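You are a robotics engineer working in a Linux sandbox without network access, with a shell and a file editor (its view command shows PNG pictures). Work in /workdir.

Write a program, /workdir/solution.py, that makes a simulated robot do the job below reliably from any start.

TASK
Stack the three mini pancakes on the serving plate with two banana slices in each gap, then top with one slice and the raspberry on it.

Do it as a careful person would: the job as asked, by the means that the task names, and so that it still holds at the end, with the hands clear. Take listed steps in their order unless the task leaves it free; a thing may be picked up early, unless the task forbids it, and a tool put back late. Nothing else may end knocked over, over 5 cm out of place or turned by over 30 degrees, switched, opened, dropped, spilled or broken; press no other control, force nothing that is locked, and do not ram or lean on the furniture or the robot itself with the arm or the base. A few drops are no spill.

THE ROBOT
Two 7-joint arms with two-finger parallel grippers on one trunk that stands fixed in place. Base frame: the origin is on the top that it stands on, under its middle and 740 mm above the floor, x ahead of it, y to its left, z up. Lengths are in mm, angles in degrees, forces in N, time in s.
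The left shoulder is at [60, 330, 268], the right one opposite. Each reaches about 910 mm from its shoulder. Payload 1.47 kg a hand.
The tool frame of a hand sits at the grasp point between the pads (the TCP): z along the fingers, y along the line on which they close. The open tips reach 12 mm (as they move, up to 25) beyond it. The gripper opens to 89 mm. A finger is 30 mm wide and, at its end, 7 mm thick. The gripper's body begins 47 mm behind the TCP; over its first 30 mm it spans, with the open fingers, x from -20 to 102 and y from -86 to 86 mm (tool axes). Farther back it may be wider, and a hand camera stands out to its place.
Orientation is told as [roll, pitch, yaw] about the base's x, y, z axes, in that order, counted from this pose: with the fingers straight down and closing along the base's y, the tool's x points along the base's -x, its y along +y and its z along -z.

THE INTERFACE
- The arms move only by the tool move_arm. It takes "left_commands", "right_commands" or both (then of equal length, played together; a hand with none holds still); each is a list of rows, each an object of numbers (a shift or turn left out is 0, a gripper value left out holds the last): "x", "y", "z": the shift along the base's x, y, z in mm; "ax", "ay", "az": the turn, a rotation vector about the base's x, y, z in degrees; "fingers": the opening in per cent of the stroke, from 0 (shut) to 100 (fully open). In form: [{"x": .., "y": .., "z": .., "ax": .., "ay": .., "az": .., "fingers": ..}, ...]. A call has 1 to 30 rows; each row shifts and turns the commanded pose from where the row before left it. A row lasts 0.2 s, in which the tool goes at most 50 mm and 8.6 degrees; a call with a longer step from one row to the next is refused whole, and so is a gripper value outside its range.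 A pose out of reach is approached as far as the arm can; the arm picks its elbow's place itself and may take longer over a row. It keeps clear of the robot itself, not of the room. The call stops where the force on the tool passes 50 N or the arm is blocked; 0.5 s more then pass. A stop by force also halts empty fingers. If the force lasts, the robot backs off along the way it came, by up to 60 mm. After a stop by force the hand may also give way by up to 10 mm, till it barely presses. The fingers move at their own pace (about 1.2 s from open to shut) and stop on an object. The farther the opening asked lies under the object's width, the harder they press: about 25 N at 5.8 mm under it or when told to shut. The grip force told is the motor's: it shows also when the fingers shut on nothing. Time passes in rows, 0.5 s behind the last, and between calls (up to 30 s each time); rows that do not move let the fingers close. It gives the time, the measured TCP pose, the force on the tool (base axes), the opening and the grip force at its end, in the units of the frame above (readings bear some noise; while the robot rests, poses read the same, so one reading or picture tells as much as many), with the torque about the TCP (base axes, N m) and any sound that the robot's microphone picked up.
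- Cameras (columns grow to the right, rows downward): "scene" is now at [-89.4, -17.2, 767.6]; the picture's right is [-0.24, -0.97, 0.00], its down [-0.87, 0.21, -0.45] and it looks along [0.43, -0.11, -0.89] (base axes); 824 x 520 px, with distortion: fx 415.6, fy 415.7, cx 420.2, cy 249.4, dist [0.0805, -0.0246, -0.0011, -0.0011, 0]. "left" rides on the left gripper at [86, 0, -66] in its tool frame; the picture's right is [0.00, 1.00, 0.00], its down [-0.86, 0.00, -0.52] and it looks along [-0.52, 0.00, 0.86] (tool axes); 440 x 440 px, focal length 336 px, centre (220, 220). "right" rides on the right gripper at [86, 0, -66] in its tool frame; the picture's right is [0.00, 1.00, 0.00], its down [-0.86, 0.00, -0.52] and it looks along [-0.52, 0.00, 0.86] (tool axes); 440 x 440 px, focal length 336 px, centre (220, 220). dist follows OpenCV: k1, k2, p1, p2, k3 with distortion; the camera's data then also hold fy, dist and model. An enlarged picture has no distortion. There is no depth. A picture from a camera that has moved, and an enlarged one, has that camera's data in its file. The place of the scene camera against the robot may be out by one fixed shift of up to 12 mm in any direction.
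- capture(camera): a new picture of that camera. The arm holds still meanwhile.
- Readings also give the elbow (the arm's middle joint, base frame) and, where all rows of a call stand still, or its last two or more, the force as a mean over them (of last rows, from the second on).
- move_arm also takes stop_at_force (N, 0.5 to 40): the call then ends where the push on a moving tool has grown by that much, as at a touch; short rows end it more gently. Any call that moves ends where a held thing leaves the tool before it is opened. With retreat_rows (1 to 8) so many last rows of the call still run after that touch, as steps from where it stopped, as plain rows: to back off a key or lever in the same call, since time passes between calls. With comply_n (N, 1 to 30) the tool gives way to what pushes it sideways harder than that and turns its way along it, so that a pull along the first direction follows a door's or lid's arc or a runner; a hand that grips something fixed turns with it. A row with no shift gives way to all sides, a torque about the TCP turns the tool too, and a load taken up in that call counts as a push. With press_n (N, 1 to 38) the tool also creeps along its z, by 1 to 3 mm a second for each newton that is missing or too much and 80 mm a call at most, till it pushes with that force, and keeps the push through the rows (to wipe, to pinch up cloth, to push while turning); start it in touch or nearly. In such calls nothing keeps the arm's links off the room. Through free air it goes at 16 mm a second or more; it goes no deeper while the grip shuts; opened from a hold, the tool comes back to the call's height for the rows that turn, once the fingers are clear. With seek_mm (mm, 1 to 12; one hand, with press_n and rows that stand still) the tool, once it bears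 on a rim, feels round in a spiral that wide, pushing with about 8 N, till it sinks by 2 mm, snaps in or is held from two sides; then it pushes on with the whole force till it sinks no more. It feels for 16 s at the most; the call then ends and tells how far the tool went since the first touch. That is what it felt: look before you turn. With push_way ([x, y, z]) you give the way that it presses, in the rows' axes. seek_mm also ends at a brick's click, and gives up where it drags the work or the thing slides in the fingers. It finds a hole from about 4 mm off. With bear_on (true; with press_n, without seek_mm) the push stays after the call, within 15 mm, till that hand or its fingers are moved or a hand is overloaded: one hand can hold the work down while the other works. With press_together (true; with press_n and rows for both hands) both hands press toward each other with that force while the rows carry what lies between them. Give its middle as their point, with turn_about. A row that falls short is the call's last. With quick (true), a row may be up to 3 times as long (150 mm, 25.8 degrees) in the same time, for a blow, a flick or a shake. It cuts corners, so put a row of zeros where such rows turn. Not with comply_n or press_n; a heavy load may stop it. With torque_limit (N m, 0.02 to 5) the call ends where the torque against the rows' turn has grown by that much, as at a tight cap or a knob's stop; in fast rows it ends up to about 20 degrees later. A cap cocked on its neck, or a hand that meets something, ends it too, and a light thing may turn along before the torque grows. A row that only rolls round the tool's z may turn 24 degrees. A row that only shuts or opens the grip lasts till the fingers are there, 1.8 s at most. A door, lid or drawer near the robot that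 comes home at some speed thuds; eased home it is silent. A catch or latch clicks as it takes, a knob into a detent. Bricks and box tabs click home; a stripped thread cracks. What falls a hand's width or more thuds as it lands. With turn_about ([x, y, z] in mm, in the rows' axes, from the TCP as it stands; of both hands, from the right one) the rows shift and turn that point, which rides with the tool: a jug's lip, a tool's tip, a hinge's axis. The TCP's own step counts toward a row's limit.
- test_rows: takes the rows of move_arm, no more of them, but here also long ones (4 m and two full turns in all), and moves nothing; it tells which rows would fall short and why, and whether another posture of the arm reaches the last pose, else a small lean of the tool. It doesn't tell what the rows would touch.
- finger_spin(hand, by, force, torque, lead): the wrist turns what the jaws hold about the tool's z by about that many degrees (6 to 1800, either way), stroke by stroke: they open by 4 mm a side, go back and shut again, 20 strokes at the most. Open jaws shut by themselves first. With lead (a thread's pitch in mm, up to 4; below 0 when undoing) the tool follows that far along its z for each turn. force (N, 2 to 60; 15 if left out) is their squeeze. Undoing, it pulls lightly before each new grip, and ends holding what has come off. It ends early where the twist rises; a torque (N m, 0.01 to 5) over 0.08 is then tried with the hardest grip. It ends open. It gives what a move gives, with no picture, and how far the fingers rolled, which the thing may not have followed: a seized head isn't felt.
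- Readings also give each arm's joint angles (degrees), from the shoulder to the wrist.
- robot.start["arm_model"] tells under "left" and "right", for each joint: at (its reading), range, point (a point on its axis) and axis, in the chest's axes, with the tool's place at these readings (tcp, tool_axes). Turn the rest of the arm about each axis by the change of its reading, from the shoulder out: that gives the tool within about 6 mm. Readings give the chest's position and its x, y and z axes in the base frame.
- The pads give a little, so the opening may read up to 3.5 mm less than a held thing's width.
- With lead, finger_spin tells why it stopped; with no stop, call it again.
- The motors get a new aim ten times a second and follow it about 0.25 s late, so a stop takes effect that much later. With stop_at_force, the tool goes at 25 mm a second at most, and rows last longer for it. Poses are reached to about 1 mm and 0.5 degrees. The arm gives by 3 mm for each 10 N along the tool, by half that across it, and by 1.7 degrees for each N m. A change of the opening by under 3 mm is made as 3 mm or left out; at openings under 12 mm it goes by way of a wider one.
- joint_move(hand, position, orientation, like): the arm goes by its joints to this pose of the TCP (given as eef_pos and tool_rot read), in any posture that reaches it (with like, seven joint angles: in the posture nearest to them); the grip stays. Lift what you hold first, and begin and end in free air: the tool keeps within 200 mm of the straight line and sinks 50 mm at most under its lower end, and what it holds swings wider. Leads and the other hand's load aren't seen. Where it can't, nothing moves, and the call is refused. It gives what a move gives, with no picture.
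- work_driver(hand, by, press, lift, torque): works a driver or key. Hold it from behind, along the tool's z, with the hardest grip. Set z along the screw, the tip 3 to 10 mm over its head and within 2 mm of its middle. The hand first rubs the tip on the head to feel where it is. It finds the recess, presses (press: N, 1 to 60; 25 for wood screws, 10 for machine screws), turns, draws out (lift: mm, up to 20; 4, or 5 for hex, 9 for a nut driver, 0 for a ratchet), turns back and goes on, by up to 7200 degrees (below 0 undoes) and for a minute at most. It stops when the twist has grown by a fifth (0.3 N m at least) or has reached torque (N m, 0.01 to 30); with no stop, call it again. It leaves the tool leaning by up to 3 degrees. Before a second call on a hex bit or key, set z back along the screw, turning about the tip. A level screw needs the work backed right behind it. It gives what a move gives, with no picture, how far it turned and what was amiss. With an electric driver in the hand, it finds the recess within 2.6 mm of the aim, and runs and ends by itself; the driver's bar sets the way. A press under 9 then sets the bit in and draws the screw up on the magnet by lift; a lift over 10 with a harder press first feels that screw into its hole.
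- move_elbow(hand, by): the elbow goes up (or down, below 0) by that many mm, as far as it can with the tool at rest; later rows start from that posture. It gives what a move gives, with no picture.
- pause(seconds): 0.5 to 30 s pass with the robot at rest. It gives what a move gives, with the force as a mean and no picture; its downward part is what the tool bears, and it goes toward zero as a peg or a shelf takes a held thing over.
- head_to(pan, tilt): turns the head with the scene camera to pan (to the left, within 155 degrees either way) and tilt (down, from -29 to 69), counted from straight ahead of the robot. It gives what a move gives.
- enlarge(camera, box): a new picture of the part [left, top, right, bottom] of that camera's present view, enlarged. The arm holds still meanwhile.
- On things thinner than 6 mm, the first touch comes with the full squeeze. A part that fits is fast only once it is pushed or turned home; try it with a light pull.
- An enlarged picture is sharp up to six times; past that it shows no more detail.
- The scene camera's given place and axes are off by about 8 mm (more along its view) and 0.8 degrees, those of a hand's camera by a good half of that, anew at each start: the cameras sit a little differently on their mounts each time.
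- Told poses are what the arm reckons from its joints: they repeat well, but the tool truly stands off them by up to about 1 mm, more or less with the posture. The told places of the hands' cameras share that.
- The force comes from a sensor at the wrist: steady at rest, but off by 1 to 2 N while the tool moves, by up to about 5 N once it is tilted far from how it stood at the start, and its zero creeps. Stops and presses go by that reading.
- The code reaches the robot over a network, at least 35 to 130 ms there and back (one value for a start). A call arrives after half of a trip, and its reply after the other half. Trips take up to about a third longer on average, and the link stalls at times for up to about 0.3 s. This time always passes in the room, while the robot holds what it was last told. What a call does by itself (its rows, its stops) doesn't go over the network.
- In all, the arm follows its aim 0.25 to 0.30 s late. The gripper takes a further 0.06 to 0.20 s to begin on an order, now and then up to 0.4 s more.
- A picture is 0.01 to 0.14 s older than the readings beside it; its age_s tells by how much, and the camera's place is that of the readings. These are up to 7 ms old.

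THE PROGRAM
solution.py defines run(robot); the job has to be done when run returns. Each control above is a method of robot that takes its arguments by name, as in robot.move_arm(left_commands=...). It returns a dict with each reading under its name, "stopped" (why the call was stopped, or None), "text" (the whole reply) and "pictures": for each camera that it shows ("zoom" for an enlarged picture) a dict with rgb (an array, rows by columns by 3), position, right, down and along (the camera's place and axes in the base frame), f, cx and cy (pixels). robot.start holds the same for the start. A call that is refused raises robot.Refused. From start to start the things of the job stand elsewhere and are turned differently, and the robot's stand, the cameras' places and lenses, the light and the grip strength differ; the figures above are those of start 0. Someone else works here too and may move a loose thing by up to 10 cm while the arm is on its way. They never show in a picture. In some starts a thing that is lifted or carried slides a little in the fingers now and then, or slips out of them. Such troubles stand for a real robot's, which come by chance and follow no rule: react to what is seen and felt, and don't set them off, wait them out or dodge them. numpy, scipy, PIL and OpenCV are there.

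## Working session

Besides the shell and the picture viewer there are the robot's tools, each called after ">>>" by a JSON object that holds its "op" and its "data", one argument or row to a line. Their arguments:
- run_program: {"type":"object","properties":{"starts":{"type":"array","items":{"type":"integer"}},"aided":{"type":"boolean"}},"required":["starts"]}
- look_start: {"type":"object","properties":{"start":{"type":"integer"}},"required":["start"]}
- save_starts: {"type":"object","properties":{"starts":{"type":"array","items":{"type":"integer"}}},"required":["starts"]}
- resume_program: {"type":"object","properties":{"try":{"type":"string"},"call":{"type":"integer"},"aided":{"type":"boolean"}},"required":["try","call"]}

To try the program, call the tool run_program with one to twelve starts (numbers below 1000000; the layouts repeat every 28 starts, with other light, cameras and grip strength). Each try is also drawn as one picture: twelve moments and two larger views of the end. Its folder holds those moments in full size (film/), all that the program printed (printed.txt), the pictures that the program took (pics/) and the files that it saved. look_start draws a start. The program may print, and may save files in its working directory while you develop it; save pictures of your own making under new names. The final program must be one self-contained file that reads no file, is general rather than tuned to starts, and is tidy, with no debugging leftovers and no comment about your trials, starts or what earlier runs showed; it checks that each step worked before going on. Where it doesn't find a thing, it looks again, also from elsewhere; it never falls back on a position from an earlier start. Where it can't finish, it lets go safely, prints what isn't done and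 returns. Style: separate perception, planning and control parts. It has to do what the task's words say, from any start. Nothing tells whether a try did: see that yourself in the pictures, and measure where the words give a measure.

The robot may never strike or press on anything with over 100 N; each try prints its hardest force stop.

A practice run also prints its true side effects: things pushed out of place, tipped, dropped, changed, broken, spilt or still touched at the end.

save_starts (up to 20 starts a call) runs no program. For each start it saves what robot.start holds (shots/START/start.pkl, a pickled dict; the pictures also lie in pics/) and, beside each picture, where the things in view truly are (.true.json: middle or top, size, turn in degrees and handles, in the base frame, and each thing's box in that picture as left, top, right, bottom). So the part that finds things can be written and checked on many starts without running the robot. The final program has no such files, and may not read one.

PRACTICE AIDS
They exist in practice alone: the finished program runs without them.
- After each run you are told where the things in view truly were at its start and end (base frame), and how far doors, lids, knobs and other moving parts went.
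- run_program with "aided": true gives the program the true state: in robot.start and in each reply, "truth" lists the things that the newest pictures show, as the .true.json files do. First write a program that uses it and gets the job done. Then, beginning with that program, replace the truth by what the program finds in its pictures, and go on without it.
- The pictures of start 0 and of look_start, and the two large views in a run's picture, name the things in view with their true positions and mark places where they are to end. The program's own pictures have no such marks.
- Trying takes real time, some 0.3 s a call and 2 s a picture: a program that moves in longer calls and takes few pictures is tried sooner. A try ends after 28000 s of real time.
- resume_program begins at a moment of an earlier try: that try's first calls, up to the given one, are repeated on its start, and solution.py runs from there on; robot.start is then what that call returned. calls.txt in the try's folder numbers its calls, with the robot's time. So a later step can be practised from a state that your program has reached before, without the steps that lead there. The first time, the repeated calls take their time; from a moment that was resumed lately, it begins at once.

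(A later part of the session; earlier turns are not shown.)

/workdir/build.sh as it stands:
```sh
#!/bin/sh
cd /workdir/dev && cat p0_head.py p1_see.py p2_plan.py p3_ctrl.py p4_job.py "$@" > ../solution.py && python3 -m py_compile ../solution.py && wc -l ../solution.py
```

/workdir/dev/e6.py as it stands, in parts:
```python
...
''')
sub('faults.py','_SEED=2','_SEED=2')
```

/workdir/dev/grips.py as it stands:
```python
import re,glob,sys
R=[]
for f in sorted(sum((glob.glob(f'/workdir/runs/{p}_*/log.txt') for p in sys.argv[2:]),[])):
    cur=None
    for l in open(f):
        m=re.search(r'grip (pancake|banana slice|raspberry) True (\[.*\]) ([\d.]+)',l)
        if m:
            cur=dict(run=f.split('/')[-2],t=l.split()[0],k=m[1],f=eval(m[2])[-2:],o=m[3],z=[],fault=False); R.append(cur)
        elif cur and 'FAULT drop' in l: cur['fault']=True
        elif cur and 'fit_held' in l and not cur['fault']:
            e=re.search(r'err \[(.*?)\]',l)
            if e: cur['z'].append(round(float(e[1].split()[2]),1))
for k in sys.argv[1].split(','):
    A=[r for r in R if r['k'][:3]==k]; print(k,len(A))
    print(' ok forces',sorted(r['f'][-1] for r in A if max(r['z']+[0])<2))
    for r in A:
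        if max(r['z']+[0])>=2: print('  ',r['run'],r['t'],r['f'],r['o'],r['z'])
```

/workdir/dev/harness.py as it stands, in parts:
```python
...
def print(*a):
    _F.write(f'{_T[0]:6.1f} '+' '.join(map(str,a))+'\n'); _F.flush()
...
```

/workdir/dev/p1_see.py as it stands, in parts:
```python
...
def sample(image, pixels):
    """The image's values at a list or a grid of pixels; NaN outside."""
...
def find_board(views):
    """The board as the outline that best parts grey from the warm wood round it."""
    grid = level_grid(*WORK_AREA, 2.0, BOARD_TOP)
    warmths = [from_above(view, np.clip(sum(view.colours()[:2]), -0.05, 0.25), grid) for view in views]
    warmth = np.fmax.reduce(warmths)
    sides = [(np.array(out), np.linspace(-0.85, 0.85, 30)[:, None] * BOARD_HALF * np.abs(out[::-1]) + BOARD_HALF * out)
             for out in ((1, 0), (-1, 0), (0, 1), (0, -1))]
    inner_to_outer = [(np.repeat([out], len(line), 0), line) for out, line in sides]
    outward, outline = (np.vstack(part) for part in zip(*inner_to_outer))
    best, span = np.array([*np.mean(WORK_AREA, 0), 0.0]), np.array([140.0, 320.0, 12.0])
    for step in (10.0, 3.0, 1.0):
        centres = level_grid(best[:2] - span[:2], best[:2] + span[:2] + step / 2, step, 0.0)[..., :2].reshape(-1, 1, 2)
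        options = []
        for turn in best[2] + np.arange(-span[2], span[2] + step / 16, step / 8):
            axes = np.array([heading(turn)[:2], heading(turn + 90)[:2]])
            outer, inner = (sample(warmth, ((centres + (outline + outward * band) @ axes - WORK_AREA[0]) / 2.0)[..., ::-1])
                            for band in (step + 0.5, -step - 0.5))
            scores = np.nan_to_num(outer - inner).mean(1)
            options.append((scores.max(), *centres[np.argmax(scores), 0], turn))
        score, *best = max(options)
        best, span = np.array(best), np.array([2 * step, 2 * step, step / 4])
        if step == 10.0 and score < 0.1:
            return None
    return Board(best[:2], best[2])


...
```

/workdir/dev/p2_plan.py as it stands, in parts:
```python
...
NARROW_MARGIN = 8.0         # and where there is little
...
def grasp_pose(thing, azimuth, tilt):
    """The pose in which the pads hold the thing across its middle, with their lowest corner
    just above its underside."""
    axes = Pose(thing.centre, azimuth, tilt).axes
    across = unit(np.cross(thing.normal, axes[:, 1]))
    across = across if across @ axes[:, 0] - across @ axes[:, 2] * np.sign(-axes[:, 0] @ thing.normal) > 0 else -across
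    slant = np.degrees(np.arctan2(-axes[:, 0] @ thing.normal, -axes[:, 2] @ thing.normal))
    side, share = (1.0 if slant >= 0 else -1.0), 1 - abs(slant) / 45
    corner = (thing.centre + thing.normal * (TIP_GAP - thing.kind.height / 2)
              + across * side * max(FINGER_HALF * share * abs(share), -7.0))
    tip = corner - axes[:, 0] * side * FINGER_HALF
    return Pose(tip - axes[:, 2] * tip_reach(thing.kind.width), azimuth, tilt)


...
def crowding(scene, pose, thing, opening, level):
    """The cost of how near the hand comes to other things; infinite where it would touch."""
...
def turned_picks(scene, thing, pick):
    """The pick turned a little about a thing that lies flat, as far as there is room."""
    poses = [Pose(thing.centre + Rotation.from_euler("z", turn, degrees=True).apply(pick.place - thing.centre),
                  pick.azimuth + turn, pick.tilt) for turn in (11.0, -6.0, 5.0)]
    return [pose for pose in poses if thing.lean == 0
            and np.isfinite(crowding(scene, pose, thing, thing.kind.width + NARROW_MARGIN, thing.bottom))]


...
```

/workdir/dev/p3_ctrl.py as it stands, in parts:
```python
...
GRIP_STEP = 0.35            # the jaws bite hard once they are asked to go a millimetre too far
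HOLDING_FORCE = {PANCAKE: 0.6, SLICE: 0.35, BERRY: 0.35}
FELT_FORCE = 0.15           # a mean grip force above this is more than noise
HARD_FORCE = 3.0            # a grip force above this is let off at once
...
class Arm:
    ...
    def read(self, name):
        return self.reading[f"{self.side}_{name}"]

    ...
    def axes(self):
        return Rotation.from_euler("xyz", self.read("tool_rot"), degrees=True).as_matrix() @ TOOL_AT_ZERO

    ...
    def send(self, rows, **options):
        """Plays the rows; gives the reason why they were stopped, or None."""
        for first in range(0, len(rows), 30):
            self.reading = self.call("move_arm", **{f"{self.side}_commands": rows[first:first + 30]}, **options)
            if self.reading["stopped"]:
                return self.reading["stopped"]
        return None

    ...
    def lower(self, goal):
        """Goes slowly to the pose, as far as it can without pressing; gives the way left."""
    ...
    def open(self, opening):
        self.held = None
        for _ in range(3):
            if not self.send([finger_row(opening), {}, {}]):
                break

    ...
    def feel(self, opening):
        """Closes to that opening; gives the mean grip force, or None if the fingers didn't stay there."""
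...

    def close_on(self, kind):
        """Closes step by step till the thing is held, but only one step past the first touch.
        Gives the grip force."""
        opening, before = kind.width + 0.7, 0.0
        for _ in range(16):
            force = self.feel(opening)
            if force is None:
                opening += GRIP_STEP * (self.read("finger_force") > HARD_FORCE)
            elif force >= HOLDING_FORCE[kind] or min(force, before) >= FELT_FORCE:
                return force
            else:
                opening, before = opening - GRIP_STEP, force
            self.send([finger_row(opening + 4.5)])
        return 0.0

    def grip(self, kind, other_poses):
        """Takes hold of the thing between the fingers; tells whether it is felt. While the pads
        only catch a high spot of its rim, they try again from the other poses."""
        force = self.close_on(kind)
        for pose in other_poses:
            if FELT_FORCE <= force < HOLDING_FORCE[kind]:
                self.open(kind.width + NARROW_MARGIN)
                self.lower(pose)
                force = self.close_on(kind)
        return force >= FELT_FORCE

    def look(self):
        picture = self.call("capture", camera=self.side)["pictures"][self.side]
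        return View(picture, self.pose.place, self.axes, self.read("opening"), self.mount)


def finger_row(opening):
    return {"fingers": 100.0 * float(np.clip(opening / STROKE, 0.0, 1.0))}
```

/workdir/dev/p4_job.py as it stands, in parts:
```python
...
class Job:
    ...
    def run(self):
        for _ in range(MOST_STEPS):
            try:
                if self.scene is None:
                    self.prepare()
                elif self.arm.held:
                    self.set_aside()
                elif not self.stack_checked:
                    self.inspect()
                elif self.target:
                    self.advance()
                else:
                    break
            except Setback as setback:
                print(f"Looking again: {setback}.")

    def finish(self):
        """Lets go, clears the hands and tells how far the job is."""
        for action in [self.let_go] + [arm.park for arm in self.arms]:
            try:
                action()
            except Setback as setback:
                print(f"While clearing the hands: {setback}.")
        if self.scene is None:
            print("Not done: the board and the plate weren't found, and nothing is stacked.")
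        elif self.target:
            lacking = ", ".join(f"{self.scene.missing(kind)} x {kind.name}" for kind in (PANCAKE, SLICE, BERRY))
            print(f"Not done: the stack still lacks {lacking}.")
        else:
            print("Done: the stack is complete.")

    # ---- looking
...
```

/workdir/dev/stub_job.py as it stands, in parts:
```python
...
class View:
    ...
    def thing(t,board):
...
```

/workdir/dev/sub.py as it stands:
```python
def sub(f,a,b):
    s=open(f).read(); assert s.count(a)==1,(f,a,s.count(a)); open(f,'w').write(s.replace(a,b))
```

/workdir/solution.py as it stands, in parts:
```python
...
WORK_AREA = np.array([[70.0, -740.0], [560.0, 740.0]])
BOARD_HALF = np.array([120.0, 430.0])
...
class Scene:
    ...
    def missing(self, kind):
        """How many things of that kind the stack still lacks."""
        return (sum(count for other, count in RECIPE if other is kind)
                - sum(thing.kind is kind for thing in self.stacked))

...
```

```bash
cd /workdir && ./brief.sh '028_*' | grep -v "locate.*sup 0\.[89]" | cut -c1-140 | head -90;  python3 dev/grips.py pan,ban,ras 028 | cut -c1-400; grep -h " grip pancake" runs/028_*/log.txt | awk 'length>75' | cut -c8-200
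```

```text
== /workdir/runs/028_start112
  60.4    unreachable left prepare
 287.0    locate img 43+3 <pan [339.7 223.8  19.5] lean 0 err [-0.3 -0.2 -0.5] tilt 0> sup 0.79
 471.7    unreachable left advance/plan
      (x2)
 518.1    fit_held img 72 sup 1.00 slide [ 5.7 -0.   0. ] pitch 6 believed err [ 0.2 -6.4  1.4] tilt 21
 522.5    fit_held img 73 sup 0.94 slide [ 6.  -0.1 -0. ] pitch 6 believed err [-6.   2.1 -1.6] tilt 5
 523.9    fit_held img 74 sup 1.00 slide [ 5.9 -0.   0. ] pitch 6 believed err [-6.   2.2 -1.5] tilt 5
 728.3 Done: the stack is complete.
== /workdir/runs/028_start117
 185.6    grip banana slice True [0.07, 0.3, 0.07, 0.1, 0.3, ('EV', 13.9, 23.7), 0.03, 0.03, 0.7] 25.2
 222.3    has_moved True img 33 banana slice 0.00 [ 7.7 -0.   0. ] err [ 14.5 -51.9   0. ] tilt 0
 222.3 Looking again: the banana slice isn't where it was.
 374.7    fit_held img 52 sup 0.86 slide [-0.7 -0.2 -0. ] pitch 12 believed err [ 0.4  0.  -0.6] tilt 0
 573.3 Looking again: the banana slice is no longer there.
 689.1 Done: the stack is complete.
== /workdir/runs/028_start130
 168.1    has_moved True img 26 banana slice 0.00 [0. 0. 0.] err [-55.3 -19.5   0. ] tilt 0
 168.1 Looking again: the banana slice isn't where it was.
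 463.3    fit_held img 71 sup 1.00 slide [ 3.5  0.1 -0. ] pitch 3 believed err [0.1 0.2 3.1] tilt 1
 464.2    fit_held img 72 sup 1.00 slide [3.9 0.  0. ] pitch 3 believed err [ 0.1 -0.6  2.9] tilt 1
 635.7 Done: the stack is complete.
== /workdir/runs/028_start149
 559.0    fit_held img 83 sup 0.63 slide [-0.8 -0.6 -0. ] pitch 0 believed err [-0.4 -3.   0.2] tilt 124
 560.0    fit_held img 84 sup 0.68 slide [-1.2 -0.5  0. ] pitch 0 believed err [ 0.1 -1.6  0.2] tilt 124
 577.3 Done: the stack is complete.
== /workdir/runs/028_start156
 184.1    fit_held img 29 sup 0.60 slide [0.3 0.  0. ] pitch 2 believed err [-0.1  0.1  0.3] tilt 0
 568.1    fit_held img 80 sup 0.62 slide [1.7 0.2 0. ] pitch 0 believed err [0.1 2.2 3.1] tilt 124
 595.9 Done: the stack is complete.
== /workdir/runs/028_start163
 222.0    fit_held img 34 sup 0.96 slide [-1.   0.2 -0. ] pitch 22 believed err [-1.1  0.8 -0.3] tilt 0
 567.9 Done: the stack is complete.
== /workdir/runs/028_start187
  58.8    unreachable left prepare
 188.2    fit_held img 28 sup 0.68 slide [0.1 0.  0. ] pitch 4 believed err [0.  0.2 0.5] tilt 0
 376.3    fit_held img 57 sup 0.54 slide [0.6 0.2 0. ] pitch 0 believed err [-0.9  0.8 -0.3] tilt 1
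 585.6 Done: the stack is complete.
== /workdir/runs/028_start204
 643.0 Done: the stack is complete.
== /workdir/runs/028_start219
 182.8    fit_held img 31 sup 0.78 slide [-1.5 -0.1 -0. ] pitch 14 believed err [ 0.6 -1.1 -0.7] tilt 1
 227.4    fit_held img 36 sup 0.78 slide [-0.8  0.7  0. ] pitch 22 believed err [-0.6  0.7  0.5] tilt 0
 331.8    fit_held img 51 sup 0.62 slide [ 0.5 -0.   0. ] pitch 5 believed err [-0.4 -1.   0.6] tilt 0
 482.9    fit_held img 72 sup 0.46 slide [ 0.1 -0.2 -0. ] pitch 0 believed err [ 0.4 -0.7  0.7] tilt 0
 486.9    fit_held img 73 sup 0.38 slide [ 0.1 -0.  -0. ] pitch 3 believed err [ 0.2 -0.5  0.5] tilt 0
 554.7 Done: the stack is complete.
== /workdir/runs/028_start246
 574.8 Done: the stack is complete.
== /workdir/runs/028_start276
 126.6    fit_held img 22 sup 0.94 slide [3.5 0.2 0. ] pitch 5 believed err [ 0.3 -1.   3.2] tilt 0
 132.0    STOP stopped in row 10 (left hand): the force on the tool changed by as much as was asked; the  advance/stack/set_down/lower
 135.6    lower 6.2 [0.0, 0.0, -0.3]
 241.6    has_moved True img 40 pancake 0.00 [0. 0. 0.] err [20.  60.4 -0.5] tilt 0
 241.6 Looking again: the pancake isn't where it was.
 595.8 Done: the stack is complete.
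== /workdir/runs/028_start77
  99.1    locate img 18+3 <pan [432.2 135.1  19.5] lean 0 err [ 0.2  0.1 -0.5] tilt 0> sup 0.70
 399.3    lower 1.8 [0.0, -0.4, -0.2]
 455.7    fit_held img 68 sup 0.94 slide [ 2.5  0.5 -0. ] pitch 3 believed err [ 0.   0.7 -0. ] tilt 0
 574.9 Done: the stack is complete.
pan 38
 ok forces [0.6, 0.6, 0.6, 0.6, 0.6, 0.6, 0.6, 0.63, 0.67, 0.67, 0.67, 0.67, 0.7, 0.7, 0.77, 0.77, 0.77, 0.8, 0.8, 0.8, 0.8, 0.8, 0.83, 0.87, 0.87, 0.87, 0.87, 0.9, 0.9, 0.93, 0.97, 0.97, 0.97, 1.0, 1.13, 1.13]
   028_start130 457.1 [0.1, 0.83] 56.8 [0.9, 3.1, 2.9]
   028_start276 120.8 [0.03, 0.97] 56.3 [-0.1, 2.0, 3.2]
ban 61
 ok forces [0.3, 0.37, 0.4, 0.4, 0.4, 0.4, 0.4, 0.4, 0.43, 0.43, 0.43, 0.43, 0.43, 0.47, 0.47, 0.47, 0.5, 0.5, 0.5, 0.5, 0.5, 0.5, 0.53, 0.53, 0.53, 0.57, 0.57, 0.57, 0.57, 0.57, 0.57, 0.57, 0.57, 0.6, 0.6, 0.6, 0.6, 0.6, 0.6, 0.63, 0.67, 0.7, 0.7, 0.7, 0.73, 0.73, 0.73, 0.73, 0.77, 0.8, 0.8, 0.87, 0.87, 0.87, 0.9, 0.93, 0.93, 0.97, 1.0, 1.2, 1.23]
ras 12
 ok forces [0.37, 0.4, 0.43, 0.43, 0.53, 0.6, 0.63, 0.63, 0.7, 0.7, 0.8]
   028_start156 566.9 [0.1, 0.6] 20.9 [3.1, 3.2, 3.9]
   grip pancake True [0.03, 0.07, 0.07, 0.0, 0.03, 0.03, 0.03, 1.0] 56.4
   grip pancake True [0.07, 0.07, 0.07, 0.03, 0.2, 0.03, 0.03, 0.6] 56.4
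   grip pancake True [0.03, 0.1, 0.17, 0.03, 0.03, 0.07, 0.03, 0.9] 56.4
   grip pancake True [0.1, 0.1, 0.07, 0.03, 0.53, 0.2, 0.07, 0.0, 0.07, 0.03, 0.1, 0.03, 0.67] 56.8
   grip pancake True [0.1, 0.1, 0.03, 0.07, 0.07, 0.03, 0.13, 0.33, 0.6] 56.3
   grip pancake True [0.07, 0.07, 0.07, 0.1, 0.37, 0.57, 0.03, 0.07, 0.07, 0.13, 0.03, 0.1, 0.8] 56.8
   grip pancake True [0.03, 0.03, 0.03, 0.07, 0.37, 0.03, 0.07, 0.87] 56.3
   grip pancake True [0.07, 0.13, 0.17, 0.07, 0.07, 0.03, 0.0, 0.93] 56.3
   grip pancake True [0.03, 0.03, 0.07, 0.07, 0.1, 0.1, 0.03, 0.6] 56.4
   grip pancake True [0.03, 0.07, 0.03, 0.07, 0.5, 0.47, 0.1, 0.1, 0.07, 0.13, 0.07, 0.03, 0.8] 56.9
   grip pancake True [0.07, 0.0, 0.07, 0.13, 0.53, 0.3, 0.1, 0.1, 0.03, 0.1, 0.03, 0.07, 0.37, 0.8] 56.8
   grip pancake True [0.03, 0.03, 0.07, 0.0, 0.1, 0.07, 0.0, 1.13] 56.5
   grip pancake True [0.1, 0.03, 0.07, 0.03, 0.53, 0.07, 0.07, 0.77] 56.6
   grip pancake True [0.1, 0.0, 0.1, 0.07, 0.07, 0.1, 0.03, 0.97] 56.3
   grip pancake True [0.07, 0.03, 0.1, 0.03, 0.07, 0.1, 0.1, 0.87] 56.0
   grip pancake True [0.07, 0.13, 0.03, 0.03, 0.03, 0.07, 0.07, 0.9] 56.3
   grip pancake True [0.07, 0.0, 0.03, 0.0, 0.03, 0.07, 0.07, 0.77] 56.5
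```

View /workdir/runs/028_start156/film.png

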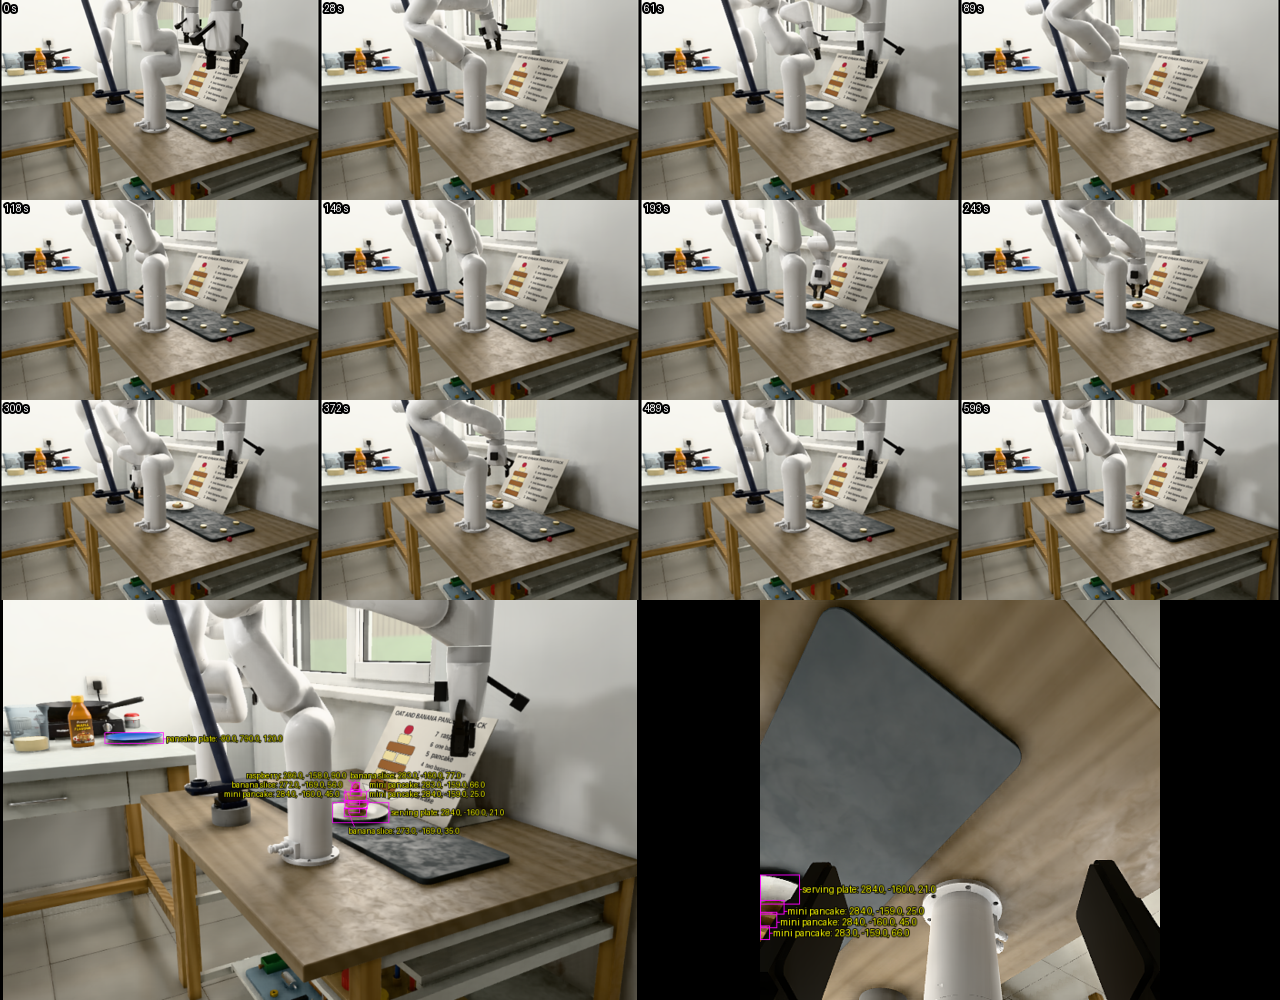

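```bash
cd /workdir/dev && cat > e8.py <<'EOF'
from sub import sub
f='p3_ctrl.py'
s=open(f).read()
a=s.index('    def close_on(self, kind)'); b=s.index('    def look(self)')
s=s[:a]+'''    def close_on(self, kind):
        """Closes step by step till the thing is held, but only one step past the first touch.
        Gives the grip force, or None if nothing is touched."""
        opening, touched = kind.width + 2 * GRIP_STEP, False
        for _ in range(16):
            force = self.feel(opening)
            if force is None:
                opening += GRIP_STEP * (self.read("finger_force") > HARD_FORCE)
            elif touched or force >= HOLDING_FORCE[kind]:
                return force
            else:
                opening, touched = opening - GRIP_STEP, force >= FELT_FORCE
            self.send([finger_row(opening + 4.5)])
        return None

    def grip(self, kind, other_poses):
        """Takes hold of the thing between the fingers; tells whether it is felt. While the pads
        only catch a high spot of its rim, they try again from the other poses."""
        force = self.close_on(kind)
        for pose in other_poses:
            if force is None or force >= HOLDING_FORCE[kind]:
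                break
            self.open(kind.width + NARROW_MARGIN)
            self.lower(pose)
            force = self.close_on(kind)
        return force is not None and force >= FELT_FORCE

'''+s[b:]
open(f,'w').write(s)
sub(f,"FELT_FORCE = 0.15 ","FELT_FORCE = 0.18 ")
f='p2_plan.py'
sub(f,'''    """The pick turned a little about a thing that lies flat, as far as there is room."""''',
'''    """Poses for further tries at a grip: turned a little about a thing that lies flat, where there is room."""''')
sub(f,'''    return [pose for pose in poses if thing.lean == 0
            and np.isfinite(crowding(scene, pose, thing, thing.kind.width + NARROW_MARGIN, thing.bottom))]
''','''    costs = [crowding(scene, pose, thing, thing.kind.width + NARROW_MARGIN, thing.bottom) for pose in poses]
    return [pose if thing.lean == 0 and np.isfinite(cost) else pick for pose, cost in zip(poses, costs)]
''')
sub(f,'''    across = across if across @ axes[:, 0] - across @ axes[:, 2] * np.sign(-axes[:, 0] @ thing.normal) > 0 else -across
''','')
f='p1_see.py'
sub(f,'''    sides = [(np.array(out), np.linspace(-0.85, 0.85, 30)[:, None] * BOARD_HALF * np.abs(out[::-1]) + BOARD_HALF * out)
             for out in ((1, 0), (-1, 0), (0, 1), (0, -1))]
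    inner_to_outer = [(np.repeat([out], len(line), 0), line) for out, line in sides]
    outward, outline = (np.vstack(part) for part in zip(*inner_to_outer))
''','''    outward = np.repeat([(1, 0), (-1, 0), (0, 1), (0, -1)], 30, axis=0)
    outline = BOARD_HALF * (outward + np.abs(outward[:, ::-1]) * np.tile(np.linspace(-0.85, 0.85, 30), 4)[:, None])

    def warmth_at(places):
        return sample(warmth, ((places - WORK_AREA[0]) / 2.0)[..., ::-1])

''')
sub(f,'''            outer, inner = (sample(warmth, ((centres + (outline + outward * band) @ axes - WORK_AREA[0]) / 2.0)[..., ::-1])
                            for band in (step + 0.5, -step - 0.5))
''','''            outer, inner = (warmth_at(centres + (outline + outward * band) @ axes)
                            for band in (step + 0.5, -step - 0.5))
''')
f='p4_job.py'
sub(f,'''        else:
            print("Done: the stack is complete.")''','''        elif not self.stack_checked:
            print("Not done: the last look at the stack is missing.")
        else:
            print("Done: the stack is complete.")''')
sub('faults.py','_SEED=2','_SEED=3')
EOF
python3 e8.py; cd ..; ./build.sh; awk 'length>120{print FILENAME": "FNR": "length}' solution.py; python3 -m pyflakes solution.py 2>&1 | head; python3 - <<'EOF'
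import re,ast
s=open('/workdir/solution.py').read(); t=ast.parse(s)
names=set()
for n in ast.walk(t):
    if isinstance(n,(ast.FunctionDef,ast.ClassDef)): names.add(n.name)
for n in t.body:
    if isinstance(n,ast.Assign): names|={x.id for x in n.targets if isinstance(x,ast.Name)}
print([n for n in names if len(re.findall(r'\b'+n+r'\b',s))<2])
EOF
./build.sh harness.py faults.py
```

```text
1555 ../solution.py
python3.13: No module named pyflakes
[]
1685 ../solution.py
```

>>> {"op": "run_program", "data": {
  "starts": [285,298,301,315,322,333,354,361,376,389],
  "aided": true
}}

```text
start 285: the program ran to its end; ended at 1192 s after 1018 calls; force stops 0; side effects: none; picture: runs/029_start285/film.png
truly, at the start (base frame, mm): mini pancake middle [253.0, 210.0, 20.0], turned 52.0 degrees; mini pancake middle [422.0, 151.0, 20.0], turned 168.0 degrees; mini pancake middle [341.0, 298.0, 16.0], turned 106.0 degrees; banana slice middle [241.0, -10.0, 19.0], turned 110.0 degrees; banana slice middle [233.0, -537.0, 19.0], turned 34.0 degrees; banana slice middle [233.0, -474.0, 19.0], turned -30.0 degrees; banana slice middle [421.0, -454.0, 19.0], turned 99.0 degrees; banana slice middle [355.0, -553.0, 19.0], turned -148.0 degrees; raspberry middle [381.0, -442.0, 23.0], turned -177.0 degrees; serving plate middle [349.0, -164.0, 21.0], turned 64.0 degrees; recipe card middle [581.0, -105.0, 133.0], turned -90.0 degrees; plating board middle [328.0, -142.0, 7.0], turned -91.0 degrees
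truly, at the end (base frame, mm): mini pancake middle [351.0, -164.0, 66.0], turned -3.0 degrees; mini pancake middle [349.0, -164.0, 25.0], turned 166.0 degrees; mini pancake middle [350.0, -164.0, 45.0], turned 133.0 degrees; banana slice middle [352.0, -165.0, 77.0], turned 111.0 degrees; banana slice middle [338.0, -171.0, 35.0], turned -156.0 degrees; banana slice middle [338.0, -171.0, 56.0], turned -76.0 degrees; raspberry middle [352.0, -166.0, 91.0], turned -134.0 degrees; serving plate middle [349.0, -164.0, 21.0], turned 64.0 degrees; pancake plate middle [-30.0, 790.0, 120.0], turned 0.0 degrees

start 298: the program ran to its end; ended at 844 s after 762 calls; force stops 0; side effects: none; picture: runs/029_start298/film.png
truly, at the start (base frame, mm): mini pancake middle [190.0, 23.0, 20.0], turned 82.0 degrees; mini pancake middle [221.0, 118.0, 20.0], turned 20.0 degrees; mini pancake middle [181.0, 308.0, 20.0], turned 73.0 degrees; banana slice middle [272.0, -518.0, 19.0], turned -163.0 degrees; banana slice middle [223.0, -478.0, 19.0], turned -152.0 degrees; banana slice middle [255.0, -325.0, 19.0], turned 174.0 degrees; banana slice middle [328.0, -543.0, 13.0], turned 2.0 degrees; banana slice middle [318.0, -354.0, 19.0], turned 48.0 degrees; raspberry middle [318.0, -430.0, 23.0], turned 124.0 degrees; serving plate middle [245.0, -160.0, 21.0], turned -90.0 degrees; recipe card middle [517.0, -126.0, 133.0], turned -90.0 degrees; plating board middle [270.0, -100.0, 7.0], turned -90.0 degrees
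truly, at the end (base frame, mm): mini pancake middle [246.0, -160.0, 25.0], turned 36.0 degrees; mini pancake middle [245.0, -160.0, 45.0], turned -3.0 degrees; mini pancake middle [245.0, -159.0, 66.0], turned 55.0 degrees; banana slice middle [234.0, -170.0, 56.0], turned -80.0 degrees; banana slice middle [246.0, -159.0, 77.0], turned 81.0 degrees; banana slice middle [235.0, -170.0, 35.0], turned 88.0 degrees; raspberry middle [246.0, -159.0, 91.0], turned -177.0 degrees; serving plate middle [245.0, -160.0, 21.0], turned -90.0 degrees

start 301: the program ran to its end; ended at 1167 s after 1013 calls; force stops 0; side effects: none; picture: runs/029_start301/film.png
truly, at the start (base frame, mm): mini pancake middle [274.0, 167.0, 20.0], turned -29.0 degrees; mini pancake middle [342.0, 268.0, 20.0], turned 164.0 degrees; mini pancake middle [432.0, 135.0, 20.0], turned 121.0 degrees; banana slice middle [437.0, -471.0, 19.0], turned 122.0 degrees; banana slice middle [367.0, -392.0, 19.0], turned 157.0 degrees; banana slice middle [383.0, -549.0, 19.0], turned 12.0 degrees; banana slice middle [260.0, -496.0, 19.0], turned -33.0 degrees; banana slice middle [268.0, -556.0, 19.0], turned -73.0 degrees; raspberry middle [434.0, -424.0, 23.0], turned 76.0 degrees; serving plate middle [339.0, -135.0, 21.0], turned 115.0 degrees; recipe card middle [576.0, -136.0, 133.0], turned -90.0 degrees; plating board middle [333.0, -132.0, 7.0], turned -90.0 degrees
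truly, at the end (base frame, mm): mini pancake middle [341.0, -136.0, 25.0], turned -55.0 degrees; mini pancake middle [343.0, -135.0, 45.0], turned 164.0 degrees; mini pancake middle [342.0, -134.0, 66.0], turned 115.0 degrees; banana slice middle [330.0, -142.0, 35.0], turned -152.0 degrees; banana slice middle [355.0, -125.0, 35.0], turned -158.0 degrees; banana slice middle [343.0, -133.0, 77.0], turned 6.0 degrees; raspberry middle [343.0, -133.0, 91.0], turned 168.0 degrees; serving plate middle [339.0, -135.0, 21.0], turned 115.0 degrees

start 315: the program ran to its end; ended at 1191 s after 1002 calls; force stops 0; side effects: none; picture: runs/029_start315/film.png
truly, at the start (base frame, mm): mini pancake middle [221.0, 339.0, 16.0], turned -56.0 degrees; mini pancake middle [205.0, -23.0, 20.0], turned -29.0 degrees; mini pancake middle [273.0, 195.0, 20.0], turned 85.0 degrees; banana slice middle [185.0, -486.0, 19.0], turned 84.0 degrees; banana slice middle [216.0, -334.0, 19.0], turned 11.0 degrees; banana slice middle [309.0, -475.0, 19.0], turned 176.0 degrees; banana slice middle [320.0, -340.0, 19.0], turned 174.0 degrees; banana slice middle [264.0, -542.0, 12.0], turned -46.0 degrees; raspberry middle [374.0, -439.0, 23.0], turned 156.0 degrees; serving plate middle [310.0, -181.0, 21.0], turned -80.0 degrees; recipe card middle [529.0, -28.0, 133.0], turned -91.0 degrees; plating board middle [270.0, -100.0, 7.0], turned -90.0 degrees
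truly, at the end (base frame, mm): mini pancake middle [309.0, -181.0, 66.0], turned 169.0 degrees; mini pancake middle [310.0, -180.0, 25.0], turned -62.0 degrees; mini pancake middle [310.0, -181.0, 45.0], turned 59.0 degrees; banana slice middle [296.0, -188.0, 56.0], turned 155.0 degrees; banana slice middle [299.0, -187.0, 35.0], turned 44.0 degrees; banana slice middle [321.0, -174.0, 56.0], turned -123.0 degrees; banana slice middle [323.0, -172.0, 35.0], turned -158.0 degrees; banana slice middle [309.0, -179.0, 77.0], turned -124.0 degrees; raspberry middle [308.0, -179.0, 91.0], turned -113.0 degrees; serving plate middle [310.0, -181.0, 21.0], turned -80.0 degrees

start 322: the program ran to its end; ended at 809 s after 671 calls; force stops 0; side effects: none; picture: runs/029_start322/film.png
truly, at the start (base frame, mm): mini pancake middle [207.0, 16.0, 20.0], turned -169.0 degrees; mini pancake middle [223.0, 182.0, 20.0], turned 3.0 degrees; mini pancake middle [259.0, 307.0, 20.0], turned 128.0 degrees; banana slice middle [193.0, -274.0, 19.0], turned -156.0 degrees; banana slice middle [354.0, -298.0, 19.0], turned 90.0 degrees; banana slice middle [363.0, -399.0, 19.0], turned 73.0 degrees; banana slice middle [231.0, -330.0, 19.0], turned -13.0 degrees; raspberry middle [290.0, -283.0, 23.0], turned -41.0 degrees; serving plate middle [246.0, -122.0, 21.0], turned -91.0 degrees; recipe card middle [516.0, -11.0, 133.0], turned -89.0 degrees; plating board middle [271.0, -62.0, 7.0], turned -91.0 degrees
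truly, at the end (base frame, mm): mini pancake middle [247.0, -122.0, 25.0], turned 178.0 degrees; mini pancake middle [245.0, -124.0, 45.0], turned -24.0 degrees; mini pancake middle [245.0, -124.0, 66.0], turned 92.0 degrees; banana slice middle [235.0, -137.0, 35.0], turned -178.0 degrees; banana slice middle [236.0, -134.0, 56.0], turned 44.0 degrees; banana slice middle [246.0, -124.0, 77.0], turned -128.0 degrees; raspberry middle [245.0, -125.0, 91.0], turned -9.0 degrees; serving plate middle [246.0, -122.0, 21.0], turned -91.0 degrees

start 333: the program ran to its end; ended at 1256 s after 1115 calls; force stops 0; side effects: none; picture: runs/029_start333/film.png
truly, at the start (base frame, mm): mini pancake middle [186.0, -15.0, 20.0], turned 46.0 degrees; mini pancake middle [220.0, 219.0, 20.0], turned 24.0 degrees; mini pancake middle [280.0, 324.0, 20.0], turned 154.0 degrees; banana slice middle [359.0, -380.0, 19.0], turned -124.0 degrees; banana slice middle [370.0, -431.0, 19.0], turned -144.0 degrees; banana slice middle [275.0, -388.0, 19.0], turned -57.0 degrees; banana slice middle [264.0, -516.0, 19.0], turned -78.0 degrees; raspberry middle [201.0, -528.0, 23.0], turned 20.0 degrees; serving plate middle [278.0, -161.0, 21.0], turned -172.0 degrees; recipe card middle [528.0, -103.0, 133.0], turned -88.0 degrees; plating board middle [275.0, -98.0, 7.0], turned -89.0 degrees
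truly, at the end (base frame, mm): mini pancake middle [276.0, -160.0, 45.0], turned 99.0 degrees; mini pancake middle [278.0, -160.0, 25.0], turned 24.0 degrees; mini pancake middle [277.0, -161.0, 66.0], turned 88.0 degrees; banana slice middle [264.0, -172.0, 56.0], turned -49.0 degrees; banana slice middle [266.0, -172.0, 35.0], turned -80.0 degrees; banana slice middle [277.0, -163.0, 77.0], turned -23.0 degrees; raspberry middle [275.0, -163.0, 91.0], turned 113.0 degrees; serving plate middle [278.0, -161.0, 21.0], turned -172.0 degrees

start 354: the program ran to its end; ended at 819 s after 685 calls; force stops 0; side effects: none; picture: runs/029_start354/film.png
truly, at the start (base frame, mm): mini pancake middle [190.0, 23.0, 20.0], turned 82.0 degrees; mini pancake middle [221.0, 118.0, 20.0], turned 20.0 degrees; mini pancake middle [181.0, 308.0, 20.0], turned 73.0 degrees; banana slice middle [272.0, -518.0, 19.0], turned -163.0 degrees; banana slice middle [223.0, -478.0, 19.0], turned -152.0 degrees; banana slice middle [255.0, -325.0, 19.0], turned 174.0 degrees; banana slice middle [328.0, -543.0, 13.0], turned 2.0 degrees; banana slice middle [318.0, -354.0, 19.0], turned 48.0 degrees; raspberry middle [318.0, -430.0, 23.0], turned 124.0 degrees; serving plate middle [245.0, -160.0, 21.0], turned -90.0 degrees; recipe card middle [517.0, -126.0, 133.0], turned -90.0 degrees; plating board middle [270.0, -100.0, 7.0], turned -90.0 degrees
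truly, at the end (base frame, mm): mini pancake middle [244.0, -160.0, 25.0], turned 48.0 degrees; mini pancake middle [245.0, -160.0, 45.0], turned -3.0 degrees; mini pancake middle [246.0, -159.0, 66.0], turned 19.0 degrees; banana slice middle [246.0, -159.0, 77.0], turned -7.0 degrees; raspberry middle [245.0, -159.0, 91.0], turned 172.0 degrees; serving plate middle [245.0, -160.0, 21.0], turned -90.0 degrees

start 361: the program ran to its end; ended at 940 s after 796 calls; force stops 0; side effects: none; picture: runs/029_start361/film.png
truly, at the start (base frame, mm): mini pancake middle [186.0, -15.0, 20.0], turned 46.0 degrees; mini pancake middle [220.0, 219.0, 20.0], turned 24.0 degrees; mini pancake middle [280.0, 324.0, 20.0], turned 154.0 degrees; banana slice middle [214.0, -335.0, 19.0], turned -72.0 degrees; banana slice middle [359.0, -380.0, 19.0], turned -124.0 degrees; banana slice middle [370.0, -431.0, 19.0], turned -144.0 degrees; banana slice middle [275.0, -388.0, 19.0], turned -57.0 degrees; banana slice middle [264.0, -516.0, 19.0], turned -78.0 degrees; raspberry middle [201.0, -528.0, 23.0], turned 20.0 degrees; serving plate middle [278.0, -161.0, 21.0], turned -172.0 degrees; recipe card middle [528.0, -103.0, 133.0], turned -88.0 degrees; plating board middle [275.0, -98.0, 7.0], turned -89.0 degrees
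truly, at the end (base frame, mm): mini pancake middle [279.0, -163.0, 25.0], turned 22.0 degrees; mini pancake middle [280.0, -160.0, 45.0], turned 20.0 degrees; mini pancake middle [278.0, -160.0, 66.0], turned 88.0 degrees; banana slice middle [268.0, -171.0, 56.0], turned -49.0 degrees; banana slice middle [272.0, -171.0, 35.0], turned 38.0 degrees; banana slice middle [279.0, -161.0, 77.0], turned -34.0 degrees; raspberry middle [278.0, -162.0, 91.0], turned 114.0 degrees; serving plate middle [278.0, -161.0, 21.0], turned -172.0 degrees

start 376: the program ran to its end; ended at 753 s after 624 calls; force stops 0; side effects: none; picture: runs/029_start376/film.png
truly, at the start (base frame, mm): mini pancake middle [381.0, 533.0, 20.0], turned -37.0 degrees; mini pancake middle [309.0, 404.0, 20.0], turned -103.0 degrees; mini pancake middle [271.0, 568.0, 20.0], turned 159.0 degrees; banana slice middle [262.0, -80.0, 19.0], turned 166.0 degrees; banana slice middle [399.0, -207.0, 19.0], turned 10.0 degrees; banana slice middle [344.0, -112.0, 19.0], turned -50.0 degrees; banana slice middle [244.0, -221.0, 19.0], turned 81.0 degrees; banana slice middle [335.0, -282.0, 13.0], turned -67.0 degrees; raspberry middle [403.0, -262.0, 23.0], turned -138.0 degrees; serving plate middle [301.0, 238.0, 21.0], turned 61.0 degrees; recipe card middle [575.0, 211.0, 133.0], turned -90.0 degrees; plating board middle [321.0, 156.0, 7.0], turned -90.0 degrees
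truly, at the end (base frame, mm): mini pancake middle [301.0, 238.0, 45.0], turned -88.0 degrees; mini pancake middle [300.0, 238.0, 25.0], turned -136.0 degrees; mini pancake middle [301.0, 237.0, 66.0], turned 88.0 degrees; banana slice middle [295.0, 223.0, 35.0], turned -20.0 degrees; banana slice middle [295.0, 223.0, 56.0], turned 109.0 degrees; banana slice middle [301.0, 237.0, 77.0], turned -91.0 degrees; raspberry middle [300.0, 238.0, 91.0], turned -127.0 degrees; serving plate middle [301.0, 238.0, 21.0], turned 61.0 degrees

start 389: the program ran to its end; ended at 905 s after 826 calls; force stops 0; side effects: none; picture: runs/029_start389/film.png
truly, at the start (base frame, mm): mini pancake middle [186.0, -15.0, 20.0], turned 46.0 degrees; mini pancake middle [220.0, 219.0, 20.0], turned 24.0 degrees; mini pancake middle [280.0, 324.0, 20.0], turned 154.0 degrees; banana slice middle [214.0, -335.0, 19.0], turned -72.0 degrees; banana slice middle [359.0, -380.0, 19.0], turned -124.0 degrees; banana slice middle [370.0, -431.0, 19.0], turned -144.0 degrees; banana slice middle [275.0, -388.0, 19.0], turned -57.0 degrees; banana slice middle [264.0, -516.0, 19.0], turned -78.0 degrees; raspberry middle [201.0, -528.0, 23.0], turned 20.0 degrees; serving plate middle [278.0, -161.0, 21.0], turned -172.0 degrees; recipe card middle [528.0, -103.0, 133.0], turned -88.0 degrees; plating board middle [275.0, -98.0, 7.0], turned -89.0 degrees
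truly, at the end (base frame, mm): mini pancake middle [277.0, -160.0, 25.0], turned 17.0 degrees; mini pancake middle [277.0, -161.0, 66.0], turned -48.0 degrees; mini pancake middle [277.0, -160.0, 45.0], turned 87.0 degrees; banana slice middle [289.0, -151.0, 56.0], turned -16.0 degrees; banana slice middle [265.0, -170.0, 56.0], turned -34.0 degrees; banana slice middle [266.0, -171.0, 35.0], turned -4.0 degrees; banana slice middle [278.0, -161.0, 77.0], turned -34.0 degrees; raspberry middle [277.0, -162.0, 91.0], turned 114.0 degrees; serving plate middle [278.0, -161.0, 21.0], turned -172.0 degrees
```

```bash
cd /workdir && ./brief.sh '029_*' | grep -v "locate.*sup 0\.[789]\|fit_held\|placed?\|still_there False\|unreachable\|(x\|follow_plate\|isn't in the hand" | cut -c1-130 | head -120
```

```text
== /workdir/runs/029_start285
   0.0 faults [(2, ('top', 12, 227)), (4, ('way', 81, 340)), (6, ('way', 38, 118))]
 182.7    FAULT drop banana slice ('top', 12, 227) [ 353.3 -161.8   98.9]
 373.6    FAULT drop banana slice ('way', 81, 340) [ 334.9 -255.4   77.7]
 551.6    grip pancake False [0.03, 0.13, 0.03, 0.03, 0.43, 0.2, 0.03, 0.07, 0.07, 0.1, 0.5, 0.37, 0.03, 0.1, 0.07, 0.3, 0.17, 0.1
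 553.3 Looking again: the fingers don't feel the pancake.
 678.8    FAULT drop pancake ('way', 38, 118) [327.7 -71.4  75.6]
1192.0 Done: the stack is complete.
== /workdir/runs/029_start298
   0.0 faults [(2, ('plate', 95, 260)), (5, ('way', 22, 84)), (6, ('plate', 94, 35))]
 192.1    FAULT ('plate', 95, 260)
 354.9    FAULT drop banana slice ('way', 22, 84) [ 244.1 -192.9   96.1]
 480.7    FAULT ('plate', 94, 35)
 843.7 Done: the stack is complete.
== /workdir/runs/029_start301
   0.0 faults [(4, ('way', 7, 305)), (5, ('way', 34, 327)), (9, ('plate', 38, 209))]
  99.5    has_moved True img 21 pancake 0.00 [0. 0. 0.] err [62.2 23.9 -0.5] tilt 0
  99.5 Looking again: the pancake isn't where it was.
 284.6    FAULT drop pancake ('way', 7, 305) [313.8 -91.4 105.8]
 527.5    FAULT drop pancake ('way', 34, 327) [ 302.4 -139.7   83. ]
 558.4    locate img 70+3 <ban [ 336.4 -144.    35. ] lean 0 err [ 0.4 -0.   0. ] tilt 0> sup 0.64
 754.0 Looking again: the hand can't get at the banana slice.
 768.7 Looking again: the hand can't get at the banana slice.
 783.3 Looking again: the hand can't get at the banana slice.
 951.7    FAULT ('plate', 38, 209)
1167.4 Done: the stack is complete.
== /workdir/runs/029_start315
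   0.0 faults [(4, ('plate', 57, 38)), (8, ('way', 18, 24)), (9, ('way', 1, 74))]
 279.8    FAULT ('plate', 57, 38)
 822.0    FAULT drop banana slice ('way', 18, 24) [ 290.2 -222.5  118.2]
 957.9    FAULT drop banana slice ('way', 1, 74) [ 278.9 -197.8  141.5]
1190.6 Done: the stack is complete.
== /workdir/runs/029_start322
   0.0 faults [(2, ('top', 4, 33)), (8, ('off', 10, 269)), (9, ('way', 96, 179))]
 188.2    FAULT drop banana slice ('top', 4, 33) [ 253.9 -113.6  102.3]
 218.7 Looking again: the hand can't get at the banana slice.
 234.7 Looking again: the hand can't get at the banana slice.
 250.3 Looking again: the hand can't get at the banana slice.
 531.5    FAULT ('off', 10, 269) banana slice
 622.5    FAULT drop banana slice ('way', 96, 179) [221.9 -55.  118.9]
 809.0 Done: the stack is complete.
== /workdir/runs/029_start333
   0.0 faults [(4, ('way', 25, 120)), (5, ('way', 80, 280)), (6, ('way', 54, 345))]
  89.8    has_moved True img 19 pancake 0.00 [0. 0. 0.] err [-51.3 -13.8  -0.5] tilt 0
  89.8 Looking again: the pancake isn't where it was.
 309.4    FAULT drop pancake ('way', 25, 120) [ 236.8 -168.1   82.8]
 347.6    STOP stopped in row 7 (right hand): the force on the tool changed by as much as was asked; the  advance/take/take/lower
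 349.8    lower 7.1 [-0.6, -1.3, 0.9]
 349.8 Looking again: the fingers met something beside the banana slice.
 506.9    grip pancake False [0.03, 0.13, 0.1, 0.1, 0.07, 0.07, 0.03, 0.47, 0.53, 0.07, 0.03, 0.03, 0.03, 0.13, 0.3, 0.0, 0.1, 0.0
 508.5 Looking again: the fingers don't feel the pancake.
 733.5    FAULT drop banana slice ('way', 80, 280) [ 310.1 -263.3   77.7]
 777.2    FAULT drop banana slice ('way', 54, 345) [ 283.7 -225.4   81.3]
 999.4 Looking again: the banana slice is no longer there.
1256.4 Done: the stack is complete.
== /workdir/runs/029_start354
   0.0 faults [(5, ('off', 11, 98)), (7, ('off', 8, 11)), (8, ('way', 125, 228))]
 317.7    FAULT ('off', 11, 98) banana slice
 485.4    FAULT ('off', 8, 11) banana slice
 490.8    STOP stopped in row 11 (right hand): the force on the tool changed by as much as was asked; the advance/stack/set_down/l
 490.8    lower 7.0 [0.0, -0.3, 1.2]
 557.7    FAULT drop pancake ('way', 125, 228) [215.2 -28.9  77.6]
 818.6 Done: the stack is complete.
== /workdir/runs/029_start361
   0.0 faults [(2, ('way', 69, 258)), (4, ('off', 12, 14)), (10, ('plate', 48, 162))]
 185.3    FAULT drop banana slice ('way', 69, 258) [ 255.7 -227.4   82. ]
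 353.4    FAULT ('off', 12, 14) banana slice
 358.9    STOP stopped in row 11 (right hand): the force on the tool changed by as much as was asked; the advance/stack/set_down/l
 359.9    STOP stopped in row 2 (right hand): the force on the tool changed by as much as was asked; the  advance/stack/set_down/l
 362.3    lower 6.8 [-0.1, 0.0, 0.2]
 858.6    FAULT ('plate', 48, 162)
 940.3 Done: the stack is complete.
== /workdir/runs/029_start376
   0.0 faults [(1, ('plate', 31, 334)), (7, ('plate', 32, 117)), (9, ('off', 8, 177))]
 119.7    FAULT ('plate', 31, 334)
 463.7    FAULT ('plate', 32, 117)
 632.9    FAULT ('off', 8, 177) raspberry
 752.7 Done: the stack is complete.
== /workdir/runs/029_start389
   0.0 faults [(6, ('off', 8, 137)), (8, ('way', 74, 209)), (10, ('plate', 81, 221))]
 320.2    has_moved True img 40 pancake 0.00 [0. 0. 0.] err [-56.6  17.   -0.5] tilt 0
 320.2 Looking again: the pancake isn't where it was.
 458.4    FAULT ('off', 8, 137) banana slice
 684.5    FAULT drop pancake ('way', 74, 209) [262.9 -40.8  74.5]
 824.0    FAULT ('plate', 81, 221)
 905.0 Done: the stack is complete.
```

```bash
cd /workdir && python3 dev/grips.py pan,ban,ras 029 | grep -v "ok forces" | cut -c1-200; grep -h EV runs/029_*/log.txt | cut -c1-200; grep -c "FAULT drop" runs/029_*/log.txt | cut -d: -f2 | xargs; grep -c "isn't in the hand" runs/029_*/log.txt | cut -d: -f2 | xargs
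```

```text
pan 43
   029_start301 358.4 [0.03, 0.9] 56.4 [2.3, 2.3, 3.3]
   029_start315 278.5 [0.03, 0.63] 56.4 [0.2, 1.7, 2.6, 3.4, 3.8]
   029_start315 619.3 [0.2, 0.2] 56.8 [39.0]
ban 83
   029_start298 479.5 [0.3, 0.37] 26.5 [0.4, 63.8]
ras 12
3 1 2 2 2 3 1 1 0 1
3 2 2 3 2 3 1 1 0 1
```

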